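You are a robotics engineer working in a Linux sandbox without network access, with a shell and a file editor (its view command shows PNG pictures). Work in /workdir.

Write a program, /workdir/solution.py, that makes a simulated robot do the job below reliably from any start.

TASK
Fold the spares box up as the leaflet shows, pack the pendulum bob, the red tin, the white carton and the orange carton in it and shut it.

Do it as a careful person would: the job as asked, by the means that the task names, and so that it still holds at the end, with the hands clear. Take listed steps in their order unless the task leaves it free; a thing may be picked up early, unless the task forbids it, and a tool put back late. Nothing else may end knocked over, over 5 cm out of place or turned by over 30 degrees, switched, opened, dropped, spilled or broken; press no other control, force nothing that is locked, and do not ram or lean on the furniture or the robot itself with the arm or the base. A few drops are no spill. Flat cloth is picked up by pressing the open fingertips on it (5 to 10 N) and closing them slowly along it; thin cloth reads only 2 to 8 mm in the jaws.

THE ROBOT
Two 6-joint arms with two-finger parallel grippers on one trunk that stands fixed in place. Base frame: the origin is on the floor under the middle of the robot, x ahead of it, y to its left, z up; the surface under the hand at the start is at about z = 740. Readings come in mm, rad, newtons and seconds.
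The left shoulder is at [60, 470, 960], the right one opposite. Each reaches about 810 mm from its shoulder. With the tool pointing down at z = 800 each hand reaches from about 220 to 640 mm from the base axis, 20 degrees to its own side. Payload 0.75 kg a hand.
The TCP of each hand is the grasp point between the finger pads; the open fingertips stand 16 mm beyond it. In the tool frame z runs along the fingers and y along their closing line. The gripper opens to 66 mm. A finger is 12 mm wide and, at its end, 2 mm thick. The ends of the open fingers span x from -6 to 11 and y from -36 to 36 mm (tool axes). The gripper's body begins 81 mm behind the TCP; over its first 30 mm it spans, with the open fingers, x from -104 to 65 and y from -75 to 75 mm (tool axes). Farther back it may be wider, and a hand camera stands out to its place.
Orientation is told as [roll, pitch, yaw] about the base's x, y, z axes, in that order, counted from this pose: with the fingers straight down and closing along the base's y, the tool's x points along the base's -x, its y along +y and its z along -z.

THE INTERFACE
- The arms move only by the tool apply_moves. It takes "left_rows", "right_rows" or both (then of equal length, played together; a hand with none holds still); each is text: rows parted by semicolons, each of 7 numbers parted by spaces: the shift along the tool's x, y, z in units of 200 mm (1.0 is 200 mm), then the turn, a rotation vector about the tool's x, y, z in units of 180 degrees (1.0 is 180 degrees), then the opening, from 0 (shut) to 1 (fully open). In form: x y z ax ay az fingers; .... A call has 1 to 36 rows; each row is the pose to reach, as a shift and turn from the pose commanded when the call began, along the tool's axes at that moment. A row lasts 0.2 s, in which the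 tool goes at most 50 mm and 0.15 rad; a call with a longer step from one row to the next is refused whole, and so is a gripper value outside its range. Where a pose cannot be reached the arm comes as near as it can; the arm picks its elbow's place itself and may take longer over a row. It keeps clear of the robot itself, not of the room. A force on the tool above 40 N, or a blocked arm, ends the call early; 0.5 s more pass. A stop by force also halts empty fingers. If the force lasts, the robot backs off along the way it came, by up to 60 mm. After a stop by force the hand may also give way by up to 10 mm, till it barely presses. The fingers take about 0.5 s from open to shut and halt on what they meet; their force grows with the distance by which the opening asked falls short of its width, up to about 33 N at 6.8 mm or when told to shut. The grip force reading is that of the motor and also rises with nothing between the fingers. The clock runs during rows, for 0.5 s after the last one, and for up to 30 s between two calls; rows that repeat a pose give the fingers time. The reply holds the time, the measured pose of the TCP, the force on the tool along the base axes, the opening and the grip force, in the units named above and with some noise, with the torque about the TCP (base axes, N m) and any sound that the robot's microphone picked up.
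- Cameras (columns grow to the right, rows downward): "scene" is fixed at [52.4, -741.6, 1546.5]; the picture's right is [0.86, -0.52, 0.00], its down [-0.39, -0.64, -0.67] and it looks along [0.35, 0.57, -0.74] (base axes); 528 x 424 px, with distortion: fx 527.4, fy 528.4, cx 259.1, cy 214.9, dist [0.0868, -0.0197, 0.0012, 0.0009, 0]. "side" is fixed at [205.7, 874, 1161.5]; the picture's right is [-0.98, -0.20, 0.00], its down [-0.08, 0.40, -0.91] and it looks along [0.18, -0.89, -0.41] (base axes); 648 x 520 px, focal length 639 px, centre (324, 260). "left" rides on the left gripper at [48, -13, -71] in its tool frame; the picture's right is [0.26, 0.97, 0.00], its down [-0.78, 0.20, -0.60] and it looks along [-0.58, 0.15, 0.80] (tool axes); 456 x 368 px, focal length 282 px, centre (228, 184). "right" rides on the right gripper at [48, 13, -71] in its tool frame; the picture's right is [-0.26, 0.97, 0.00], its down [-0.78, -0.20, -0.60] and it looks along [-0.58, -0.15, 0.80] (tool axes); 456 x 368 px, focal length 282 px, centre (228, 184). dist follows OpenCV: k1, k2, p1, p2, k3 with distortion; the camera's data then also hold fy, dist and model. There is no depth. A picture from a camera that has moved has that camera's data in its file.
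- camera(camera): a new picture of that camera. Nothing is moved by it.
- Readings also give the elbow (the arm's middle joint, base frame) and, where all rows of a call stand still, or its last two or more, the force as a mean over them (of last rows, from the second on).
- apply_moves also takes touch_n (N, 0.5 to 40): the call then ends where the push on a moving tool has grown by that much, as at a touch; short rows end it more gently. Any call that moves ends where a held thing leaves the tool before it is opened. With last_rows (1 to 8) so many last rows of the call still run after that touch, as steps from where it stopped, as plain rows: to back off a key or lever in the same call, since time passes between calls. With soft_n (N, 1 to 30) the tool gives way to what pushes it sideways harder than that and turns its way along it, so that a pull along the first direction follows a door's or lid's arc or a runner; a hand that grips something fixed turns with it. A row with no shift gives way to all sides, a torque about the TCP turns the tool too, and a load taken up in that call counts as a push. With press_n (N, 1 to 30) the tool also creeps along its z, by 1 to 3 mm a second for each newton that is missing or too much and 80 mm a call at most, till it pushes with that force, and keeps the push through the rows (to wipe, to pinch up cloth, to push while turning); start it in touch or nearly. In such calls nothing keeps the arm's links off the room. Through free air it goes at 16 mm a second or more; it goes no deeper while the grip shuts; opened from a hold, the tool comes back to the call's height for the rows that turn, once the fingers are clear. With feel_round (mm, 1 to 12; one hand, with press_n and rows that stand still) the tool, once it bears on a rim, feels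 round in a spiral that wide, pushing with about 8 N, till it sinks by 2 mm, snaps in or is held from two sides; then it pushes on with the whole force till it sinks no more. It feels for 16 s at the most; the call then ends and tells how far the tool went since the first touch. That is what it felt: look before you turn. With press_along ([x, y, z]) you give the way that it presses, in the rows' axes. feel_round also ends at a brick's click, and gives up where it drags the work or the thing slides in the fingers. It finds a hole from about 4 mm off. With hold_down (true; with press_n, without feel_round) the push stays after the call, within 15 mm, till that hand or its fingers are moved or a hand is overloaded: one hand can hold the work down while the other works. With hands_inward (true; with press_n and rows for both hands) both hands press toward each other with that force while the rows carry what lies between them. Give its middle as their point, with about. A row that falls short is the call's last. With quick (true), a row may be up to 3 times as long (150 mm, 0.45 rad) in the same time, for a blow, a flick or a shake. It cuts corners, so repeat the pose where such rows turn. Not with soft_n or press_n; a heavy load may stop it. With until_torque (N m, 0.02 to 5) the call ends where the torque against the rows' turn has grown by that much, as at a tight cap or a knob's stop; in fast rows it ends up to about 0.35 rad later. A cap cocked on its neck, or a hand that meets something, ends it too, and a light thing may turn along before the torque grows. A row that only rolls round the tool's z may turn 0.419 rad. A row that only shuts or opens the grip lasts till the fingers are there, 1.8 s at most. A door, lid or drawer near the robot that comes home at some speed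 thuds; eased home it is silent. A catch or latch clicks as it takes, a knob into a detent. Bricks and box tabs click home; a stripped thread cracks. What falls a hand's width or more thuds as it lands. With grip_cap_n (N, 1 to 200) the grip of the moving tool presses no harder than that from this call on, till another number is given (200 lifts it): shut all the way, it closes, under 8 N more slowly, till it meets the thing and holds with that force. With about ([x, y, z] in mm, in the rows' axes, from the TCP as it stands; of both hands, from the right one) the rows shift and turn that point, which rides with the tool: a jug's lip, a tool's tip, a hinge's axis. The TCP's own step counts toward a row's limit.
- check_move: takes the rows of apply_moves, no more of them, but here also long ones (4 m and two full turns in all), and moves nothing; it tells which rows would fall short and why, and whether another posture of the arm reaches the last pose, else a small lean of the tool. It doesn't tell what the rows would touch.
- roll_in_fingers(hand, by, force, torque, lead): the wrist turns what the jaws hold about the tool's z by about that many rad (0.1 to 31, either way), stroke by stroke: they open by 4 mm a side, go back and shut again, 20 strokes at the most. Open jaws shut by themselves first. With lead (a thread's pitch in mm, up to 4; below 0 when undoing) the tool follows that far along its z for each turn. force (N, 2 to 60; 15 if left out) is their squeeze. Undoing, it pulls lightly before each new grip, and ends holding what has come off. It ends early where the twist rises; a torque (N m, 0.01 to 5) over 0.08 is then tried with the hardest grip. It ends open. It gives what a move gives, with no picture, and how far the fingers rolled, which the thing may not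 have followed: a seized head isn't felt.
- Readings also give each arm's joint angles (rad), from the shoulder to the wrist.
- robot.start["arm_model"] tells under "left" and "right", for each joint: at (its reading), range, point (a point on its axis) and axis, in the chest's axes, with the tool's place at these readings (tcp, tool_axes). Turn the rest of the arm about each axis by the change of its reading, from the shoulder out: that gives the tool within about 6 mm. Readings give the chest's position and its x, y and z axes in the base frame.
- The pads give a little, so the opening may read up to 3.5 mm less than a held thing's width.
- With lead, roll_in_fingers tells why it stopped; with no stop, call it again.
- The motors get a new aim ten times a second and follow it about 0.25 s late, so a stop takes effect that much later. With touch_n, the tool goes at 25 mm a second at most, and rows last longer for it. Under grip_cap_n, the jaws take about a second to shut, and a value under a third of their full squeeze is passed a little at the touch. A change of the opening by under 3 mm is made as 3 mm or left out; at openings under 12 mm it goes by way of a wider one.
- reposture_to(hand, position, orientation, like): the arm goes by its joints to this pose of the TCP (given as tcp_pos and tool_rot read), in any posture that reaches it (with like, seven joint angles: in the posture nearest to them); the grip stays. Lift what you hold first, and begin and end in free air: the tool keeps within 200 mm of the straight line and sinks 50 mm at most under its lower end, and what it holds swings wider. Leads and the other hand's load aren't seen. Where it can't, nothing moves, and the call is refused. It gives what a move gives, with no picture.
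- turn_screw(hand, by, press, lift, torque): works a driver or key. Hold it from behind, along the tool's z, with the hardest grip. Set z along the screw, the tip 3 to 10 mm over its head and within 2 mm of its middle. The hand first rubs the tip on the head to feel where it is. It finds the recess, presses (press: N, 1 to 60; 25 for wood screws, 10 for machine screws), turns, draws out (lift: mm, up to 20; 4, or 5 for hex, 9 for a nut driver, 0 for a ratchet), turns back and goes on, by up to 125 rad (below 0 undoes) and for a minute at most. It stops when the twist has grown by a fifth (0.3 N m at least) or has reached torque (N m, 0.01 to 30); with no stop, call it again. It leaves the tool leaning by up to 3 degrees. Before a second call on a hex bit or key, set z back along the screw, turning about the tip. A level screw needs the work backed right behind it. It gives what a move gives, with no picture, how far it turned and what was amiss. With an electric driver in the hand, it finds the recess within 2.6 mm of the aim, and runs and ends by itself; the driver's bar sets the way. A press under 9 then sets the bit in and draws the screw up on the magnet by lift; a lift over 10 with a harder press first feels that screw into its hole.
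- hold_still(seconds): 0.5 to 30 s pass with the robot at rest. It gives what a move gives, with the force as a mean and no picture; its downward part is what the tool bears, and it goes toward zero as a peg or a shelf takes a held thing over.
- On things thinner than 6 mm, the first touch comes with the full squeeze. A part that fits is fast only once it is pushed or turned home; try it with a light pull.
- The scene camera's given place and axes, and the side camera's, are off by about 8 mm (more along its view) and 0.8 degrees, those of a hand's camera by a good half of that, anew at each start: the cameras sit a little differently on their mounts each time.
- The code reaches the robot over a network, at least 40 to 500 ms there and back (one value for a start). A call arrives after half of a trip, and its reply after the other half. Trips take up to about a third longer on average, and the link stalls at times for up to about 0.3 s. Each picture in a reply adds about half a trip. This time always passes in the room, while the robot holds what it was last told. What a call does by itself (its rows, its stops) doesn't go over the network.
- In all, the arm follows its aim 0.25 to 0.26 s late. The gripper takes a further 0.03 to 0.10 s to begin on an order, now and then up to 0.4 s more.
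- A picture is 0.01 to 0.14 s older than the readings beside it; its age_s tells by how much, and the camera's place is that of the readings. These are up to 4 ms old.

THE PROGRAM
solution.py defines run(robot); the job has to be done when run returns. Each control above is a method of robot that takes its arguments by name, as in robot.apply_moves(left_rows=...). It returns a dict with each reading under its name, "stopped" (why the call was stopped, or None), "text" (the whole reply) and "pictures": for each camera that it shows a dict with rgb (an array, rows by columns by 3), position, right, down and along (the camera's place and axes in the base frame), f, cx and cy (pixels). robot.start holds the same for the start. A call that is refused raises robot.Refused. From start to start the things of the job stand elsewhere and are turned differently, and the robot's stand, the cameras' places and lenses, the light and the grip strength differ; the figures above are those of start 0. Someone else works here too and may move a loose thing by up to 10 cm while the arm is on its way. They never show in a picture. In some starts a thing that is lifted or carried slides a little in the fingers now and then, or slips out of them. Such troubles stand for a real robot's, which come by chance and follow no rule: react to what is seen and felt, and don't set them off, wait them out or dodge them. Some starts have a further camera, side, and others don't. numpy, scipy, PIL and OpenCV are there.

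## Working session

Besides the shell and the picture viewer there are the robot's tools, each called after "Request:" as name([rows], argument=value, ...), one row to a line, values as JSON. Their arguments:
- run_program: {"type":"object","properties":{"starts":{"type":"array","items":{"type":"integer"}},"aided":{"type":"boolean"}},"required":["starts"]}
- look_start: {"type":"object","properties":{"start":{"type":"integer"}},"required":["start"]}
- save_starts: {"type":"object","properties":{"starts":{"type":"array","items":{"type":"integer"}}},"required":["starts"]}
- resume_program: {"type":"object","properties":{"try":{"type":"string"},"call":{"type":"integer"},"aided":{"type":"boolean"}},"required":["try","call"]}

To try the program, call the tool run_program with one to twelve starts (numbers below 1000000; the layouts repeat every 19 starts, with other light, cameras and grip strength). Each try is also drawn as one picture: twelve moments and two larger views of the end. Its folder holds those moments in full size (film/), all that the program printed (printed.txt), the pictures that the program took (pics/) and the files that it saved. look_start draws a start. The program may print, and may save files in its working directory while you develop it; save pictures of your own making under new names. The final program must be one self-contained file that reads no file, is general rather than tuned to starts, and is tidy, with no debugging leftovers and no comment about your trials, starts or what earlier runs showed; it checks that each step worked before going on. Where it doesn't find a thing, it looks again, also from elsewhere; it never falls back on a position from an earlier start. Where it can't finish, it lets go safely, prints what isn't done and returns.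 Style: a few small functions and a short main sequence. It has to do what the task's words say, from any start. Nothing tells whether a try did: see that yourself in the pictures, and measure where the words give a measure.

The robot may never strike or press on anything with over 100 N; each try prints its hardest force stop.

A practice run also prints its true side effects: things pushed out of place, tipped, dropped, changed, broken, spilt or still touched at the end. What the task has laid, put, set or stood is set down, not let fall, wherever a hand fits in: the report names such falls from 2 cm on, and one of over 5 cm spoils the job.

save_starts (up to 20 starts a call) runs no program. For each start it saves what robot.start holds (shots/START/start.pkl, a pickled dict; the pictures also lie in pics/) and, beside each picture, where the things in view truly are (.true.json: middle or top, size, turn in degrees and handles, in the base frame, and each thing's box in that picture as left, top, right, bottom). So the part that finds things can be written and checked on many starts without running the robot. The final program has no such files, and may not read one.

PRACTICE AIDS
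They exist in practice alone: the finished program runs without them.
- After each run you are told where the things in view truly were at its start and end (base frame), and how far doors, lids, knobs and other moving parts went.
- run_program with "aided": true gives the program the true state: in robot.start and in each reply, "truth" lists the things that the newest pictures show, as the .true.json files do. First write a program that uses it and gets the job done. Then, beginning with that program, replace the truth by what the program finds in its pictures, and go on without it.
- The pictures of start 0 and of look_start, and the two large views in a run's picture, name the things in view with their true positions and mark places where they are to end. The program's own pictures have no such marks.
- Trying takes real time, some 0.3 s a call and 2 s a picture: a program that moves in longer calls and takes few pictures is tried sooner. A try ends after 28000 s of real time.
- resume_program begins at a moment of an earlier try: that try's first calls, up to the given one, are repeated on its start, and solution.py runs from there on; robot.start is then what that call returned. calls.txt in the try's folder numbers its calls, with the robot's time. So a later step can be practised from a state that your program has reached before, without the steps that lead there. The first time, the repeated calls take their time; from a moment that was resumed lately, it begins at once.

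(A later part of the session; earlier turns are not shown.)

```bash
cd /workdir && cat src/things.py src/carry.py; cat build.py go.sh dev2.py logs.sh c.sh t20.py offv.py
```

```text
from sight import *

Kind = namedtuple("Kind", "length width heights hues enough")
KINDS = {
    "pendulum bob": Kind(55, 55, (5, 12), (70, 105), 0.5),
    "red tin": Kind(52, 52, (3, 19), (-25, 30), 0.4),
    "orange carton": Kind(60, 45, (3, 20), (33, 70), 0.58),
    "white carton": Kind(75, 30, (3, 19), None, 0.55),
}
Thing = namedtuple("Thing", "name place yaw")
CARD_CHROMA, WHITE_CHROMA = vec(0.17, 0.22), vec(-0.02, -0.08)


def oddness(view, box):
    """How surely each pixel shows something that is neither mat nor box."""
    least, hidden = view.rgb.min(2), np.isnan(view.warmth)
    usual = cv2.medianBlur(np.uint8(np.where(hidden, np.median(least[~hidden]), least).clip(0, 255)), 151)
    off_mat = np.maximum((view.warmth - 0.05) / 0.3, (np.log((least + 4) / (usual + 4.0)) - 0.25) / 0.3)
    off_card = np.minimum((np.linalg.norm(view.chroma - CARD_CHROMA, axis=2) - 0.12) / 0.12, (view.warmth - MAT / 2) / 0.1)
    on_box = cv2.dilate(view.covered(box.outlines()), np.ones((5, 5))) > 0
    return np.float32(np.where(on_box, off_card, off_mat + view.glare).clip(0, 1))


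def seen_mean(maps):
    """The mean of maps where they show anything."""
    count = np.isfinite(maps).sum(0)
    return np.float32(np.nansum(maps, 0) / np.where(count, count, np.nan))


def template(kind, yaw, step):
    """Weights that add up to one over a thing's shape and to minus one round it."""
    offsets = np.arange(-round(48 / step), round(48 / step) + 1) * step
    along, across, _ = np.moveaxis(np.stack(np.meshgrid(offsets, offsets, 0), -1)[:, :, 0] @ turn(Z, yaw), -1, 0)
    outside = np.hypot(along, across) - kind.width / 2
    if kind.length > kind.width:
        outside = np.maximum(abs(along) - kind.length / 2, abs(across) - kind.width / 2)
    inner, ring = (np.clip(0.5 - (outside - rim) / step, 0, 1) for rim in (0, 7))
    return np.float32(inner / inner.sum() - (ring - inner) / (ring - inner).sum())


class Scene:
    """What some views show of the loose things on the table."""

    def __init__(self, views, box):
        self.views, self.box, self.odd = views, box, [oddness(view, box) for view in views]

    def solid(self, points, heights):
        """How surely something fills the room over points of the table, at all of these heights."""
        return seen_mean([np.min([view.rectified(odd, points + Z * height) for height in heights], 0) for view, odd in zip(self.views, self.odd)])

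    def colour(self, points, blur):
        """The strength and hue of the things' colour round points; what glares counts least."""
        sums = 0
        for view, odd in zip(self.views, self.odd):
            tint = view.chroma - WHITE_CHROMA
            weight = odd ** 2 * (np.sum(tint ** 2, 2) + 0.02) * np.where(view.glare, 0.15, 1)
            sums += np.nan_to_num(view.rectified(np.float32(np.dstack([tint, odd * 0 + 1]) * weight[..., None]), points))
        red, yellow, weight = np.moveaxis(cv2.GaussianBlur(sums, (0, 0), blur), -1, 0)
        return np.hypot(red, yellow) / (weight + 1e-9), np.arctan2(yellow, red) / DEG

    def match(self, kind, points, yaws):
        """The score, place and turn at which a kind's shape and colour fit best."""
        step, found = points[0, 1, 0] - points[0, 0, 0], []
        solid = np.nan_to_num(self.solid(points, kind.heights), nan=0.3)
        strength, hue = self.colour(points + Z * kind.heights[-1], 13 / step)
        coloured = strength < 0.2 if kind.hues is None else (strength > 0.15) & (kind.hues[0] < hue) & (hue < kind.hues[1])
        for yaw in yaws if kind.length > kind.width else (0,):
            _, score, _, (column, row) = cv2.minMaxLoc(cv2.filter2D(solid, -1, template(kind, yaw, step)) * coloured)
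            found.append((score, points[row, column], yaw))
        return max(found, key=lambda hit: hit[0])

    def find(self, name, low, high, leeway=0):
        """The thing of that name between two corners on the table, or None."""
        kind = KINDS[name]
        _, place, yaw = self.match(kind, grid(low, high, 3, TABLE), range(0, 180, 10))
        score, place, yaw = self.match(kind, grid(place - 56, place + 56, 1, TABLE), range(yaw - 8, yaw + 9))
        if name == "pendulum bob":
            tab = self.solid(place + np.array([[(r * np.cos(a), r * np.sin(a), 0) for a in np.arange(0, 360, 5) * DEG] for r in (32, 35)]), (9,))
            yaw = 5 * np.argmax(sum(np.roll(np.nansum(tab, 0), shift) for shift in (-2, -1, 0, 1, 2)))
        note("find", name, place, yaw, score)
        enough = 0.25 if self.box.contains(place) else kind.enough - leeway
        return Thing(name, place, yaw) if score > enough else None
from look import *

EVERYWHERE = (vec(190, -330, 0), vec(780, 620, 0))
SURVEY = [("left", (440, 90)), ("left", (390, 400)), ("right", (560, -90)), ("right", (330, 0))]
PARKING = (vec(305, 250, 0), vec(520, 600, 0))
MIDDLE = (vec(305, 20, 0), vec(520, 250, 0))
CELLS = {"orange carton": (-32, -46), "white carton": (42, -36), "pendulum bob": (-33, 31), "red tin": (34, 35)}
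Grasp = namedtuple("Grasp", "arm thing R width cost")


def survey(job, places=SURVEY):
    """What lies on the table."""
    views = []
    for side, place in places:
        views += job.look(getattr(job.rig, side), vec(*place, TABLE), [(-40, -3, 0), (40, -3, 0)], 380)
    return Scene(views, job.box)


def locate(job, name, scene):
    """Where a thing lies; if it is not in the scene, add views from elsewhere."""
    for place in product((330, 560), (150, -150, 420)):
        thing = scene.find(name, *EVERYWHERE)
        if thing:
            return thing
        arm = job.left if place[1] > 0 else job.right
        scene = Scene(scene.views + job.look(arm, vec(*place, TABLE), [(-60, 0, 0), (0, 0, 0), (60, 0, 0)]), job.box)
    thing = scene.find(name, *EVERYWHERE, 0.08)
    if not thing:
        raise Stuck(f"the {name} is not to be found")
    return thing


def look_closely(job, arm, thing):
    scene = Scene(job.look(arm, thing.place, [(-45, 0, 0), (45, 0, 0)], 250), job.box)
    return scene.find(thing.name, thing.place - 130, thing.place + 130, 0.05)


class Room:
    """How far each place on the table is from anything other than the thing to be moved."""

    def __init__(self, scene, box, thing):
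        self.points = grid(*EVERYWHERE, 4, TABLE)
        solid = scene.solid(self.points, (12,))
        taken = np.uint8(solid > 0.4)
        kind, local = KINDS[thing.name], (self.points - thing.place) @ turn(Z, thing.yaw)
        taken[(abs(local[..., 0]) < kind.length / 2 + 14) & (abs(local[..., 1]) < kind.width / 2 + 9)] = 0
        self.to_things = 4 * cv2.distanceTransform(1 - taken, cv2.DIST_L2, 5)
        taken[np.isnan(solid)] = 1
        for outline in box.outlines():
            cv2.fillPoly(taken, [np.int32((outline - EVERYWHERE[0])[:, :2] / 4)], 1)
        self.to_any = 4 * cv2.distanceTransform(1 - taken, cv2.DIST_L2, 5)

    def crowding(self, spot):
        """By how many mm the fingertips and the hand's low parts come too near to things."""
        body = put(spot.T, HULL[4:])
        tips = [tip_of(spot.T, spot.grip, finger) for finger in (1, -1)]
        points = np.vstack([tips, body[body[:, 2] < TABLE + 58]])
        free = np.nan_to_num(sample(self.to_things, (points[None, :, :2] - EVERYWHERE[0][:2]) / 4)[0], nan=99)
        return np.maximum(np.where(np.arange(len(points)) < 2, 12, 25) - free, 0).sum()

    def places(self, low, high):
        """Free places between two corners, the ones near the first corner first."""
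        points, free = self.points[::5, ::5].reshape(-1, 3), self.to_any[::5, ::5].ravel()
        good = (free > 48) & np.all((points[:, :2] > low[:2]) & (points[:, :2] < high[:2]), 1)
        cost = np.linalg.norm((points - low)[:, :2] * (1, 0.5), axis=1) + 6 * np.maximum(66 - free, 0)
        return points[good][np.argsort(cost[good])]


def at_thing(place, R, opening, lift=0):
    """The Spot that has the fingertips astride a thing."""
    return hand(place + Z * (4.5 + lift) + 4.5 * R[:, 2] * (1, 1, 0), R, min(opening / GAP, 1))


def holds_on(thing, square):
    """Where the fingers may close on a thing: the angle to its length, a skew, the width there, how far off its middle they may be, and a cost."""
    kind = KINDS[thing.name]
    if kind.length > kind.width:
        ways = [(90, skew, kind.width, 14, abs(skew)) for skew in ((0,) if square else (0, -14, 14, -28, 28))]
        return ways + ([] if square or kind.length > GAP - 5 else [(0, 0, kind.length, 9, 45)])
    if thing.name == "pendulum bob":
        return [(angle, 0, kind.width, 6, ((angle - 90) / 12) ** 2) for angle in range(30, 151, 15)]
    return [(angle, 0, kind.width, 6, 0) for angle in range(0, 180, 15)]


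def grasps(arm, thing, room, slants, square=False):
    """The ways in which an arm can take a thing, the best first; a hand at full stretch takes it by its nearer end."""
    found, out = [], arm.out_to(thing.place)
    for (angle, skew, width, spare, cost), slant, flip, side in product(holds_on(thing, square), slants, (1, -1), (1, -1)):
        onward = turn(Z, thing.yaw + angle) @ Y * side
        R = turn(Z, skew) @ aimed(flip * np.cross(Z, onward), lean(onward, slant))
        cost += slant + 2 * max(abs(heading(-R[:, 0] @ turn(Z, heading(out)))) / 20 - 3, 0)
        for short in (0, spare) if slant > 25 and onward @ out > 0 else (0,):
            part = thing._replace(place=thing.place - short * onward)
            found.append(Grasp(arm, part, R, width, cost + 2 * short + 3 * room.crowding(at_thing(part.place, R, width + 20))))
    for grasp in sorted(found, key=lambda grasp: grasp.cost):
        if arm.reaches(*[at_thing(grasp.thing.place + unit(out) * 8, grasp.R, GAP, lift) for lift in (0, 70)]):
            yield grasp


def holds(grasp):
    return abs(grasp.arm.width - grasp.width + 1) < 5.5 and grasp.arm.read("grasp_force") > 3


def carry(grasp, place, yaw, height):
    """Take a thing, carry it at a height, turn it by yaw and set it down at a place; false if it was missed or lost."""
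    arm, start, wide = grasp.arm, grasp.thing.place, grasp.width + 20
    arm.travel(at_thing(start, grasp.R, wide, 70))
    arm.move(*[at_thing(start, grasp.R, wide)] * 2, *[at_thing(start, grasp.R, 0)] * 4, step=14)
    note("grasp", arm)
    here, R = start, grasp.R
    if holds(grasp):
        arm.move(at_thing(start, R, 0, height), step=20, free=True)
    if holds(grasp):
        here, R = place, turn(Z, yaw) @ R
        arm.travel(at_thing(place, R, 0, height), over=0)
    done = holds(grasp)
    if done:
        arm.move(*[at_thing(place, R, 0, 0.5)] * 2, step=10)
        done = holds(grasp)
        note("set", arm)
    loose = Spot(arm.pose, min((grasp.width + 9) / GAP, 1))
    arm.move(loose, loose, loose, at_thing(here, R, loose.grip * GAP, 80), step=20, free=True)
    return done


def way_aside(arm, thing, room):
    """A grasp, a place and a turn that bring a thing to the left hand's side of the table, or nearer to it if the hand has to lean far."""
    choice = [grasp for slant in (0, 10, 20, 30, 38, 45) for grasp in islice(grasps(arm, thing, room, (slant,)), 3)]
    for allowed, grasp, swivel in product((0, 25), sorted(choice, key=lambda grasp: grasp.cost)[:12], (0, -25, 25)):
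        upright = arm.side == "left" and grasp.R[2, 2] < -0.9
        for place in room.places(*(PARKING if upright else MIDDLE)):
            yaw = heading(arm.out_to(place) @ turn(Z, heading(arm.out_to(thing.place)))) + swivel
            down = at_thing(place, turn(Z, yaw) @ grasp.R, grasp.width + 9)
            if room.crowding(down) <= allowed and arm.reaches(down, raised(down, TABLE + 100)):
                return grasp, place, yaw


def set_aside(job, scene, thing):
    room = Room(scene, job.box, thing)
    ways = [way for way in (way_aside(arm, thing, room) for arm in (job.left, job.right)) if way]
    if not ways:
        raise Stuck(f"the {thing.name} is out of reach")
    arm = min((way[0] for way in ways), key=lambda grasp: grasp.cost + 25 * (grasp.arm is job.right)).arm
    thing = look_closely(job, arm, thing)
    way = thing and way_aside(arm, thing, room)
    if way:
        note("aside", *way[:2])
        carry(*way, 58)


def clear_table(job):
    """Bring the things to be packed out of the way of the folding."""
    for _ in range(14):
        scene = survey(job)
        things = [locate(job, name, scene) for name in KINDS]
        astray = [thing for thing in things if thing.place[1] < PARKING[0][1] - 15 or thing.place[0] > PARKING[1][0] + 15]
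        if not astray:
            return
        set_aside(job, scene, min(astray, key=lambda thing: np.linalg.norm(job.left.out_to(thing.place))))
    raise Stuck("the things could not be set aside")


def put_in(job, scene, thing):
    """Carry a thing to its cell in the box; one that lies awkwardly is first set down elsewhere."""
    arm, room = job.left, Room(scene, job.box, thing)
    thing = look_closely(job, arm, thing)
    if not thing:
        return
    for grasp, half in product(grasps(arm, thing, room, (0, 8, 16), square=True), (0, 180)):
        yaw = heading(job.box.along(1, 0, 0)) - heading(grasp.R[:, 1]) + half
        place = job.box.at(*CELLS[thing.name], CARD) - turn(Z, thing.yaw + yaw) @ X * 5 * (thing.name == "pendulum bob")
        down = at_thing(place, turn(Z, yaw) @ grasp.R, grasp.width + 9)
        if arm.strain(down, raised(down, TABLE + 105), down._replace(T=frame(unit(arm.out_to(place)) * 8) @ down.T)) < 2.4:
            note("pack", grasp, place)
            return carry(grasp, place, yaw, 68)
    set_aside(job, scene, thing)


def packed(job):
    """The names of the things that lie in the box."""
    scene = Scene(job.look(job.left, job.box.at(0, 0, 20), [(-50, 8, 0), (0, 15, 0), (50, 8, 0)], 280), job.box)
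    found = [scene.find(name, job.box.at(0, 0, 0) - 110, job.box.at(0, 0, 0) + 110) for name in KINDS]
    return [thing.name for thing in found if thing and job.box.contains(thing.place)]


def pack(job):
    inside = []
    for _ in range(10):
        missing = [name for name in CELLS if name not in inside]
        if not missing:
            return
        scene = survey(job, SURVEY[:2])
        thing = locate(job, missing[0], scene)
        job.see(job.left, 0)
        put_in(job, scene, thing)
        inside = packed(job)
    raise Stuck("not everything could be packed")
# joins src/*.py into one self-contained file
import re,sys
parts=[open(f'/workdir/src/{m}.py').read() for m in 'core sight things look carry fold lid main'.split()]
parts[0]=parts[0][:parts[0].index('def note(')]
s='\n\n\n'.join(re.sub(r'(?m)^from (\w+ import \*|scipy.optimize import least_squares)\n','',p).strip('\n') for p in parts)+'\n'
s=re.sub(r'(?m)^ *note\(.*\n','',s).replace('from scipy.spatial','from scipy.optimize import least_squares\nfrom scipy.spatial')
s=open('/workdir/src/head.txt').read()+s
compile(s,'solution','exec'); open(sys.argv[1] if len(sys.argv)>1 else '/workdir/solution.py','w').write(s); print(s.count('\n'),'lines')
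#!/bin/bash
# go.sh "args of play"
printf 'import sys; sys.path.insert(0,"/workdir")\nimport dev2\ndef run(robot): dev2.play(robot,%s)\n' "$1" > /workdir/solution.py
# development wrapper: logs the truth beside the program's estimates, saves and restores its state
import sys, pickle, os, time, traceback
sys.path.insert(0,'/workdir/src')
from main import *
import main
np.set_printoptions(precision=1,suppress=True,linewidth=250)
SHORT={'front wall':'F','wall top':'T','inner wall':'I','right side':'RS','left side':'LS','right front ear':'RF','left front ear':'LF','right back ear':'RB','left back ear':'LB','back wall':'B','lid':'LID','left lid wing':'LW','right lid wing':'RW','lid flap':'FL'}
SHOW={'fold_sides':'LS RS LF LB RF RB','fold_all_ears':'LS RS LF LB RF RB I T','fold_front':'LS RS LF RF F T I','raise_lid':'B LID LB RB F','fold_tabs':'B LID LW RW FL','pack':'B LID','shut':'B LID LW RW FL LB RB'}
class Spy:
    def __init__(s,robot):
        s._r=robot; s.start=robot.start; s.Refused=robot.Refused; s.T={}; s.n=0; s.fresh=set(); s.show=''; s.log=lambda *a:None; s.note(robot.start); s.t=0
    def note(s,r):
        s.fresh=set()
        for t in r.get('truth',[]) or []: s.T[t['name']]=t; s.fresh.add(t['name'])
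    def __getattr__(s,k):
        f=getattr(s._r,k)
        def g(**kw):
            r=f(**kw); s.n+=1; s.note(r); s.t=r.get('time_s',s.t)
            if r.get('stopped'): s.log('!! %d STOP %s'%(s.n,r['stopped'][11:70].split(';')[0]),*([] if 'held' in r['stopped'] else [(vec(*r[k+'_tcp_pos']).round(),vec(*r[k+'_wrist_force']).round(),r[k+'_joint angles'][4:]) for k in ('left','right') if k in r['stopped']]))
            for m in re.findall(r'(?im)^.*(?:click|thud|crack|sound|heard|micro).*$',r.get('text','')): s.log('!! %d %s'%(s.n,m[:80]))
            return r
        return g
    def box(s):
        b=s.T['spares box']; return frame([*b['centre'][:2],740],turn(Z,b['yaw']+180))
    def angles(s): return {k:s.T['spares box '+k]['now'] for k,v in SHORT.items() if 'spares box '+k in s.T}
    def ang(s,est=None):
        if 'spares box' not in s.T: return ''
        b=s.T['spares box']
        o='box %d %d %.0f%s |'%(*b['centre'][:2],(b['yaw']+360)%360-180,' t%s'%b['tilt'] if b['tilt'] else '')
        for k,v in SHORT.items():
            n='spares box '+k
            if n in s.T and v in s.show.split() and (abs(s.T[n]['now'])>1 or est and abs(est[k])>2):
                o+=' %s%s%.0f'%(v,'=' if n in s.fresh else '~',s.T[n]['now'])+('(%+.0f)'%(est[k]-s.T[n]['now']) if est and abs(est[k]-s.T[n]['now'])>2.5 else '')
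        return o
def play(robot,resume=None,until=None,verbose=(),only=None,steps=None,pics=False):
    if steps:
        import exp; main.STEPS=[getattr(exp,k) for k in steps]
    f=open('log.txt','w',buffering=1); log=lambda *a: print(*a,file=f)
    s=Spy(robot); s.log=log; first=0; G=np.eye(4); t0=time.time()
    if resume:
        S=pickle.load(open(f'/workdir/runs/{resume[0]}/state_{resume[1]}.pkl','rb'))
        now=s.start; s.start=S['start']; job=Job(s); job.rig.last=now if 'left_tcp_pos' in now else S['last']; s.n=resume[1]; s.T={**S['T'],**s.T}
        for a in (job.left,job.right):
            o=S[a.side]; a.errors=o['errors']; a.row=Row(*[o[k] for k in Row._fields])
        job.know(Box(S['box'],S['angles'])); G=S['G']; first=S['step']; job.rig.abroad={getattr(job.rig,k) for k in S.get('abroad',())}
    else: job=Job(s)
    aided='spares box' in s.T
    os.makedirs('views',exist_ok=True); plain=job.view
    def view(name):
        v=plain(name); a=v.arm
        pickle.dump(dict(picture={**v.picture,'rgb':cv2.imencode('.png',v.picture['rgb'])[1]},name=name,q=v.q,width=a and a.width,errors=a and a.errors,gains=job.gains[name],T=dict(s.T),fresh=s.fresh,G=G,box=job.box and (job.box.T,job.box.angles)),open('views/%04d.pkl'%s.n,'wb'))
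        return v
    job.view=view; pickle.dump({k:v for k,v in s.start.items()},open('start.pkl','wb'))
    def hook(tag,*a):
        nonlocal G
        if tag=='see':
            fit,card,mat,lost=a; e=untwist(inv(G@s.box())@fit.box.T) if aided else np.zeros(6)
            log('%d see%s'%(s.n,' LOST' if lost else ''),vec(e[0],e[1],e[5]*57),'n%d m%.1f%%'%(sum(fit.matched.values()),100*mat/max(card,1)),s.ang(fit.box.angles) if aided else (fit.box.T[:2,3],round(heading(fit.box.T[:3,0])),{SHORT[k]:round(x) for k,x in fit.box.angles.items() if SHORT[k] in s.show.split()}))
        elif tag=='sighted':
            n=[sum(f.matched.values()) for v,f in a[0]]
            if sum(k>100 for k in n)<6: log(s.n,'matched',n)
        elif tag=='dbg':
            a[0](s,log,lambda: Box(job.box.T,s.angles()),G)
        elif tag=='calibrated':
            if aided: s.camera(camera='scene'); G=job.box.T@inv(s.box())
            log(s.n,'cal',len(a[0]),a[0].max().round(1),'G',put(G,s.box()[:3,3])-s.box()[:3,3] if aided else '','%.1f'%heading(G[:3,0]))
        elif tag=='find':
            name,place,yaw,score=a; t=s.T.get(name)
            if t and 'bob' in name: t=dict(t,yaw=t['yaw']+90,centre=vec(*t['centre'])-turn(Z,t['yaw'])@Y*6)
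            e=(place-put(G,(*t['centre'][:2],740)))[:2] if t and aided else np.zeros(2)
            if 'find' in verbose or score<0.65 or abs(e).max()>3: log('%d find'%s.n,name,place[:2].round(),'%.2f'%score,e,'dyaw %.0f'%((yaw-t['yaw']+90)%180-90) if t and aided else '')
        elif tag in ('aside','pack'):
            g,place=a; log('%d %s'%(s.n,tag),g.thing.name,g.arm.side,g.thing.place[:2].round(),'->',place[:2].round(),'lean %.0f w%d cost %.0f'%(np.arccos(-g.R[2,2])/DEG,g.width,g.cost))
        elif step.__name__ in verbose or tag.split()[0] in verbose or tag in verbose:
            arm=a[0]
            if aided and pics: s.camera(camera='scene' if tag.split()[0] in ('push','grip','twisted','tuck','tucked','pressed','tipped') else arm.side)
            Bi=inv(job.box.T)
            log('%d  %s'%(s.n,tag),*[put(Bi,arm.tip(k)) for k in (1,-1)],(Bi[:3,:3]@vec(*arm.read('wrist_force'))).round().astype(int),'g',arm.width,arm.read('grasp_force'),s.ang() if aided else '')
    note.hook=hook
    try:
        for k,step in enumerate(main.STEPS):
            if k<first or only and step.__name__ not in only: continue
            s.show=SHOW.get(step.__name__,getattr(step,'show','')); step(job)
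            S=dict(start=s.start,last=job.rig.last,T=s.T,box=job.box.T,angles=job.box.angles,G=G,step=k+1,abroad=[a.side for a in job.rig.abroad])
            for a in (job.left,job.right): S[a.side]=dict(a.row._asdict(),errors=a.errors)
            pickle.dump(S,open(f'state_{s.n}.pkl','wb')); log('== %s done at call %d, %d s, real %d s cpu %d'%(step.__name__,s.n,s.t,time.time()-t0,time.process_time()))
            if step.__name__==until: break
        else: log('ALL DONE')
    except Stuck as why: log('STUCK in',step.__name__,s.n,why)
    except Exception: log(traceback.format_exc()[-1500:])
#!/bin/bash
# logs.sh [grep args]: logs of the last batch
b=$(ls -d /workdir/runs/* | tail -1 | sed 's/_start.*//')
for d in ${b}_*; do echo "#### $(basename $d) $(stat -c %y $d/start.pkl $d/log.txt | cut -c12-19 | xargs)"; if [ $# -gt 0 ]; then grep -E "$@" $d/log.txt; else cat $d/log.txt; fi | sed -E 's/  +/ /g; s/\[ /[/g; s/ \]/]/g; s/stopped in //; s/; the commanded.*//; s/\(the readings.*//'; done
#!/bin/bash
# compact filter for logs
sed -E 's/  +/ /g; s/\[ /[/g; s/ \]/]/g; s/; the comman.*//; s/\(the read.*//; s/\. / /g; s/\.\]/]/g' | cut -c1-${1:-175}
from offv import *
ims=[]
for run,a,b,d in (('099_start48',593,597,{"front wall": (10, 90), "wall top": (50, 82), "inner wall": (10, 98)}),('099_start55',608,612,{"front wall": (10, 90), "wall top": (50, 82), "inner wall": (10, 98)}),('099_start58',578,582,{"left lid wing":(-10,110),"back wall": (0, 52), "lid": (0, 32)})):
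    r=Run(run); vs=r.between(a,b)[-2:]
    f=refit(vs,vs[0].box,d); print(run,{k:round(f.box.angles[k]) for k in d},dict(f.matched))
    ims+=[draw(v,v.true,f.box) for v in vs]
sheet(ims,2,1.3)
# offline: rebuild the views of a run
import sys,pickle,glob,os
sys.path.insert(0,'/workdir/src')
from main import *
np.set_printoptions(precision=1,suppress=True,linewidth=200)
class Fake:
    def __init__(s,st): s.start=st
class Run:
    def __init__(s,run=None):
        s.dir=sorted(glob.glob('/workdir/runs/%s*'%(run or '')))[-1]
        s.job=Job(Fake(pickle.load(open(s.dir+'/start.pkl','rb'))))
        s.ns=sorted(int(f[:4]) for f in os.listdir(s.dir+'/views'))
    def view(s,n):
        d=pickle.load(open(s.dir+'/views/%04d.pkl'%n,'rb')); p={**d['picture'],'rgb':cv2.imdecode(d['picture']['rgb'],1)}
        a=getattr(s.job.rig,d['name'],None)
        if a:
            q=np.zeros(7); q[JOINTS]=d['q']; s.job.rig.last={**s.job.rig.last,a.side+'_joint angles':q,a.side+'_grip_width':d['width']}; a.errors=d['errors']
        v=View(p,d['gains'],a); v.d=d; v.n=n
        v.box=d['box'] and Box(*d['box'])
        if 'spares box' in d['T']:
            b=d['T']['spares box']; v.true=Box(d['G']@frame([*b['centre'][:2],740],turn(Z,b['yaw']+180)),{k:d['T']['spares box '+k]['now'] for k in CREASES if 'spares box '+k in d['T']})
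        return v
    def between(s,a,b): return [s.view(n) for n in s.ns if a<=n<=b]
def draw(v,*boxes):
    im=np.ascontiguousarray(v.picture['rgb'][...,::-1])
    for box,c in zip(boxes,[(0,255,0),(0,0,255),(255,255,0)]):
        for o in box.outlines():
            p=v.project(o)
            if np.isfinite(p).all(): cv2.polylines(im,[np.int32(np.clip(p-0.5,-3000,3000)*8)],True,c,1,cv2.LINE_AA,3)
    im=cv2.resize(im,(456,368))
    if v.arm: im=np.ascontiguousarray(im[::-1,::-1])
    cv2.putText(im,str(v.n),(4,16),0,0.55,(0,255,255),2); return im
def sheet(ims,cols=3,scale=1,out='/workdir/v/a.png'):
    ims=list(ims); ims+=[ims[0]*0]*(-len(ims)%cols)
    cv2.imwrite(out,cv2.resize(np.vstack([np.hstack(ims[i:i+cols]) for i in range(0,len(ims),cols)]),None,fx=scale,fy=scale,interpolation=cv2.INTER_AREA))
```

```bash
cd /workdir && for s in 44 46 47 51 52 53 59 68 73; do echo "### $s"; sed -n '/== pack done/,$p' runs/099_start$s/log.txt | grep -E "see|pressed|tucked|STOP|click|thud|DONE|==" | ./c.sh 170; done
```

```text
### 44
== pack done at call 794, 1817 s, real 1317 s cpu 92
799 see [-3.4 -1.2 0.8] n401 m0.0% box 366 43 0 | RB=81 LB=81 B=22(+3) LID=13(-4) LW=88 RW=88 FL=74
816 see [-1.9 -0.1 -0] n533 m0.0% box 367 39 0 | RB=86(-7) LB=86(-6) B=44 LID=17 LW=88 RW=88 FL=74
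833 see [-1.7 1.6 0.7] n422 m0.0% box 369 36 -1 | RB=86(-7) LB=86(-6) B=46(-3) LID=24 LW=88 RW=88 FL=74
863 tucked [-3.7 71.4 56.4] [-3.7 70.1 57.4] [1 0 4] g 0.0 25.3 box 370 33 -1 | RB~90 LB~90 B=87 LID=88 LW=88 RW=88 FL=90
867 pressed [11.9 2.3 50.9] [-9.8 2.3 50.9] [-8 -10 8] g 20.1 0.0 box 371 33 -1 | RB~90 LB~90 B=90 LID=93 LW=88 RW=88 FL=87
875 see [-2.2 2.4 0.1] n553 m0.0% box 371 33 -1 | RB=89(-11) LB=89(-9) B=87(-5) LID=92 LW=88 RW=88 FL=88(-14)
== shut done at call 876, 2054 s, real 1486 s cpu 96
ALL DONE
### 46
== pack done at call 801, 1855 s, real 1365 s cpu 97
806 see [-1.9 -0.5 0.6] n331 m0.0% box 364 45 0 | RB=81(-3) LB=81 B=23 LID=14 LW=87 RW=87 FL=76
!! 818 STOP row 6 (left hand): the held thing left the tool
824 see [-1.3 -0.1 0.9] n418 m0.0% box 362 44 0 | RB=85(-7) LB=85(-5) B=43(-4) LID=16(+5) LW=87 RW=87 FL=76
!! 836 STOP row 6 (left hand): the held thing left the tool
842 see [-0.8 -0.9 0.8] n371 m0.0% box 360 43 0 | RB=86(-8) LB=86(-5) B=45(-4) LID=24(+4) LW=87 RW=87 FL=76
!! 867 STOP row 4 (left hand): the held thing left the tool
873 tucked [-3.3 73 54.8] [-3.3 71.7 55.7] [0 0 5] g 0.0 23.2 box 361 41 0 | RB~90 LB~90 B=87 LID=85 LW=88 RW=88 FL=105
877 pressed [8.4 4.6 52.9] [-13.1 4.4 53] [-5 -6 6] g 19.9 0.1 box 361 42 0 | RB~90 LB~90 B=88 LID=92 LW=88 RW=88 FL=87
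879 pressed [8.4 4.6 51.3] [-13.4 4.4 51.5] [-6 -6 5] g 20.2 0.1 box 361 42 0 | RB~90 LB~90 B=88 LID=94 LW=88 RW=88 FL=86
887 see [-0.9 -1.6 0.8] n306 m0.0% box 361 42 0 | RB=90(-5) LB=90(-5) B=89 LID=94(-6) LW=88 RW=88 FL~86(-11)
== shut done at call 888, 2103 s, real 1560 s cpu 101
ALL DONE
### 47
== pack done at call 753, 1868 s, real 1371 s cpu 98
758 see [-1.6 -1.4 0.4] n386 m0.0% box 369 40 0 | RB=81(-3) LB=81 B=23 LID=13 LW=88 RW=88 FL=77
!! 770 STOP row 6 (left hand): the held thing left the tool
776 see [-1.2 -0.7 0.2] n457 m0.0% box 367 44 1 | RB=86(-8) LB=86(-6) B=44(-3) LID=17(+3) LW=88 RW=88 FL=77
!! 788 STOP row 5 (left hand): the held thing left the tool
794 see [-0.8 -3.9 1] n410 m0.1% box 365 47 1 | RB=86(-8) LB=86(-6) B=45 LID=23 LW=88(+3) RW=88 FL=77
!! 819 STOP row 4 (left hand): the held thing left the tool
825 tucked [-2 73 56.1] [-2 71.7 57] [0 2 3] g 0.0 24.7 box 366 46 2 | RB~90 LB~90 B=87 LID=82 LW=88 RW=88 FL=109
829 pressed [9.5 5.2 54.4] [-12 5.2 54.4] [-7 -9 6] g 19.9 0.2 box 366 46 2 | RB~89 LB~90 B=88 LID=92 LW=88 RW=88 FL=87
831 pressed [9.8 5 52.4] [-11.7 4.9 52.3] [2 3 6] g 19.9 0.0 box 366 46 2 | RB~89 LB~90 B=88 LID=93 LW=88 RW=88 FL=87
833 pressed [9.6 3.6 50.9] [-11.9 3.4 50.9] [-1 -1 8] g 19.9 0.0 box 366 46 2 | RB=89 LB~90 B=88 LID=94 LW=88 RW=88 FL=85
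841 see [-1.4 -1.2 0.2] n355 m0.1% box 366 45 2 | RB=89(-8) LB=89(-6) B=88 LID=94(-6) LW=88(+3) RW=88 FL=85(-8)
== shut done at call 842, 2125 s, real 1581 s cpu 102
ALL DONE
### 51
== pack done at call 771, 1978 s, real 1357 s cpu 90
776 see [-0.8 -0.3 -0.2] n400 m0.0% box 374 49 2 | RB=81(-3) LB=81(-3) B=25(+3) LID=9(-4) LW=88 RW=88 FL=77
!! 788 STOP row 6 (left hand): the held thing left the tool
794 see [-0.2 -1.4 0] n504 m0.0% box 369 55 2 | RB=86(-7) LB=86(-6) B=44 LID=18 LW=88 RW=88 FL=77
811 see [-0.6 0.4 -0] n418 m0.0% box 372 49 1 | RB=86(-8) LB=86(-6) B=46(-3) LID=25(+3) LW=88 RW=88 FL=77
!! 836 STOP row 4 (left hand): the held thing left the tool
842 tucked [-0.6 75.2 55.5] [-0.5 73.9 56.4] [0 2 5] g 0.0 25.4 box 372 53 2 | RB~90 LB~90 B=88 LID=82 LW=88 RW=88 FL=114
846 pressed [9.2 4.6 53.7] [-11.8 4.6 53.7] [-8 -12 5] g 19.4 0.2 box 372 53 2 | RB=90 LB~90 B=89 LID=92 LW=88 RW=88 FL=88
848 pressed [8.8 4.3 51.2] [-12.2 4.2 51.3] [-3 -4 6] g 19.4 0.0 box 372 53 2 | RB=90 LB~90 B=89 LID=93 LW=88 RW=88 FL=87
856 see [-0.9 -0.9 -0.3] n358 m0.1% box 372 53 2 | RB=89(-7) LB=89(-5) B=87 LID=93(-5) LW=88 RW=88 FL~87(-10)
== shut done at call 857, 2243 s, real 1554 s cpu 93
ALL DONE
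### 52
== pack done at call 744, 1725 s, real 1268 s cpu 85
749 see [-2.4 -0.9 0.6] n496 m0.0% box 374 47 1 | RB=82(-5) LB=82(-4) B=26 LID=20 LW=88 RW=87 FL=77
766 see [-2.1 -0.7 0.7] n574 m0.0% box 376 41 0 | RB=85(-8) LB=85(-7) B=41 LID=22 LW=88 RW=87 FL=77
783 see [-2.6 -1.3 0.6] n537 m0.0% box 378 39 0 | RB=86(-9) LB=86(-7) B=46 LID=23 LW=88 RW=87(+3) FL=77(-3)
813 tucked [-1.6 72.4 53.3] [-1.6 71.1 54.3] [-2 3 5] g 0.0 15.2 box 382 34 0 | RB~90 LB~90 B~86 LID=90 LW=88 RW=88 FL=90
817 pressed [10.3 5.3 51] [-11.1 5.3 51.2] [-9 -13 10] g 19.8 0.2 box 381 34 0 | RB~90 LB~90 B=91 LID=92 LW=88 RW=88 FL=89
825 see [-4.3 1.9 -0.1] n515 m0.1% box 382 35 1 | RB=89(-11) LB=89(-7) B=87(-4) LID=91 LW=88 RW=88 FL=88(-14)
== shut done at call 826, 1960 s, real 1436 s cpu 89
ALL DONE
### 53
== pack done at call 742, 1729 s, real 1258 s cpu 92
747 see [-2.5 -0.5 -0.1] n505 m0.0% box 374 31 0 | RB=81(-3) LB=81 B=23(+4) LID=11(-5) LW=88(+3) RW=87 FL=76
!! 759 STOP row 6 (left hand): the held thing left the tool
765 see [-2.3 -0.5 0.6] n562 m0.0% box 371 37 0 | RB=86(-7) LB=86(-4) B=44 LID=18 LW=88 RW=87 FL=76
782 see [-2.3 -0.6 0.7] n516 m0.0% box 372 36 0 | RB=86(-7) LB=86(-4) B=46 LID=24 LW=88 RW=87 FL=76
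!! 807 STOP row 4 (left hand): the held thing left the tool
813 tucked [-2.9 74.2 53.9] [-2.9 72.9 54.8] [-2 4 4] g 0.0 22.8 box 372 40 2 | RB~90 LB~90 B=87 LID=83 LW=88 RW=88 FL=110
817 pressed [9.6 4.8 53.2] [-11.8 4.6 53.3] [-8 -12 6] g 19.8 0.0 box 372 40 2 | RB=92 LB~90 B=90 LID=93 LW=88 RW=88 FL=88
819 pressed [9.8 5.2 51.7] [-11.6 5 51.7] [2 3 7] g 19.8 0.1 box 372 40 2 | RB=94 LB~90 B=91 LID=92 LW=88 RW=88 FL=89
821 pressed [9.6 4.2 51.8] [-11.8 4 51.9] [-6 -7 10] g 19.8 0.0 box 372 40 2 | RB=92 LB~90 B=89 LID=93 LW=88 RW=88 FL=87
823 pressed [9.9 3.8 51.6] [-11.5 3.6 51.6] [3 2 15] g 19.8 0.1 box 372 40 2 | RB=92 LB~90 B=89 LID=93 LW=88 RW=88 FL=87
825 pressed [10.5 4.2 52.9] [-10.9 4.1 52.9] [4 3 18] g 19.8 0.2 box 372 40 2 | RB=92 LB~90 B=89 LID=93 LW=88 RW=88 FL=87
827 pressed [10.6 4 52.8] [-10.8 3.9 52.8] [-2 -3 24] g 19.8 0.1 box 372 40 2 | RB=91 LB~90 B=89 LID=93 LW=88 RW=88 FL=87
835 see [-2 -1.5 0.2] n502 m0.0% box 372 40 2 | RB=89(-6) LB=89(-4) B=87 LID=91(+6) LW=88 RW=88 FL=88(-12)
== shut done at call 836, 1975 s, real 1440 s cpu 96
ALL DONE
### 59
== pack done at call 860, 2310 s, real 1566 s cpu 113
865 see [-0.9 -0.2 -0.2] n520 m0.0% box 372 47 1 | RB=82(-5) LB=82 B=27(+3) LID=8(-4) LW=88 RW=88 FL=77
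!! 877 STOP row 6 (left hand): the held thing left the tool
883 see [-1.4 -0.8 0.4] n579 m0.0% box 369 50 1 | RB=86(-8) LB=86(-4) B=44(-3) LID=18(+3) LW=88 RW=88 FL=77
!! 895 STOP row 6 (left hand): the held thing left the tool
901 see [-1.4 -0.5 0.1] n519 m0.0% box 365 55 2 | RB=86(-8) LB=86(-4) B=46(-3) LID=24(+3) LW=88 RW=88 FL=77
!! 926 STOP row 4 (left hand): the held thing left the tool
932 tucked [-2.8 73.3 55] [-2.8 72 55.9] [1 2 5] g 0.0 25.0 box 363 58 3 | RB~90 LB~90 B=88 LID=81 LW=88 RW=88 FL=113
936 pressed [9.8 3.9 54.1] [-11.5 3.7 54.2] [-7 -10 6] g 19.7 0.1 box 363 58 3 | RB=90 LB~90 B=89 LID=92 LW=88 RW=88 FL=88
938 pressed [9.4 3.8 51.2] [-11.8 3.6 51.2] [2 0 4] g 19.6 0.1 box 363 58 3 | RB=90 LB~90 B=89 LID=93 LW=88 RW=88 FL=87
946 see [-1.1 3 0.1] n467 m0.3% box 363 58 3 | RB=90(-11) LB=90(-5) B=89(-4) LID=94(-3) LW=88 RW=88 FL~86(-9)
== shut done at call 947, 2587 s, real 1759 s cpu 116
ALL DONE
### 68
== pack done at call 843, 1911 s, real 1338 s cpu 94
848 see [-1.2 -0.8 -0.5] n434 m0.0% box 377 36 -1 | RB=81(-4) LB=81 B=23 LID=10 LW=87(+3) RW=87 FL=75
865 see [0.1 -0 -0] n569 m0.0% box 378 32 -2 | RB=86(-8) LB=86(-6) B=44 LID=16(+3) LW=87 RW=87 FL=75
882 see [-0.4 -0.2 -0.3] n452 m0.0% box 379 30 -2 | RB=86(-9) LB=86(-6) B=46 LID=24 LW=87 RW=87 FL=75
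912 tucked [-0.2 73.4 54.5] [-0.2 72.1 55.4] [1 2 4] g 0.0 26.4 box 380 28 -2 | RB~90 LB~90 B=87 LID=85 LW=88 RW=88 FL=101
916 pressed [11.9 2.4 51.7] [-9.2 2.3 51.7] [-5 -6 6] g 19.5 0.1 box 380 28 -2 | RB~90 LB~90 B=89 LID=93 LW=88 RW=88 FL=87
918 pressed [12.6 2.1 51.2] [-8.5 1.9 51.2] [-5 -3 6] g 19.5 0.1 box 380 28 -2 | RB~90 LB~90 B=89 LID=94 LW=88 RW=88 FL=86
926 see [-0.1 -1.3 -0.4] n408 m0.0% box 380 28 -2 | RB~90(-6) LB=90(-6) B=89 LID=94 LW=88 RW=88 FL=86(-11)
== shut done at call 927, 2148 s, real 1510 s cpu 98
ALL DONE
### 73
== pack done at call 708, 1768 s, real 1250 s cpu 82
713 see [-3.1 -0.6 0.2] n468 m0.0% box 366 47 1 | RB=82(-3) LB=82(-3) B=24 LID=10 LW=88 RW=88 FL=75
!! 725 STOP row 6 (left hand): the held thing left the tool
731 see [-4.2 -0.5 0.7] n505 m0.0% box 363 50 0 | RB=86(-7) LB=86(-7) B=44 LID=19 LW=88 RW=87 FL=75
!! 743 STOP row 6 (left hand): the held thing left the tool
749 see [-3.8 0.7 0.4] n456 m0.0% box 359 53 0 | RB=86(-7) LB=86(-6) B=46(-3) LID=24(+3) LW=88 RW=87 FL=75
!! 774 STOP row 4 (left hand): the held thing left the tool
780 tucked [-2.4 72.6 56.5] [-2.4 71.3 57.4] [2 0 5] g 0.0 19.2 box 359 54 0 | RB~90 LB~90 B=87 LID=84 LW=88 RW=88 FL=109
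784 pressed [9.9 4.5 53.5] [-11.7 4.3 53.5] [-4 -6 6] g 20.0 0.0 box 359 54 0 | RB~90 LB~90 B=88 LID=93 LW=88 RW=88 FL=87
786 pressed [9.8 4.5 52.4] [-12.1 4.3 52.5] [0 0 6] g 20.3 0.2 box 359 54 0 | RB~90 LB~90 B=88 LID=94 LW=88 RW=88 FL=86
788 pressed [9.3 4.1 51.5] [-12.6 3.9 51.5] [-1 -3 10] g 20.3 0.0 box 359 54 0 | RB~90 LB~90 B=88 LID=94 LW=88 RW=88 FL=86
796 see [-4.2 -0.6 0.7] n403 m0.1% box 359 54 0 | RB=90(-7) LB=90(-7) B=88 LID=94(-5) LW=88 RW=88 FL~86(-10)
== shut done at call 797, 2030 s, real 1444 s cpu 86
ALL DONE
```

```bash
cd /workdir; ls runs/099_start46; cat runs/099_start46/printed.txt | head
```

```text
calls.txt
film
film.png
log.txt
pics
printed.txt
solution.py
start.pkl
state_170.pkl
state_396.pkl
state_41.pkl
state_504.pkl
state_593.pkl
state_630.pkl
state_689.pkl
state_801.pkl
state_888.pkl
views
```

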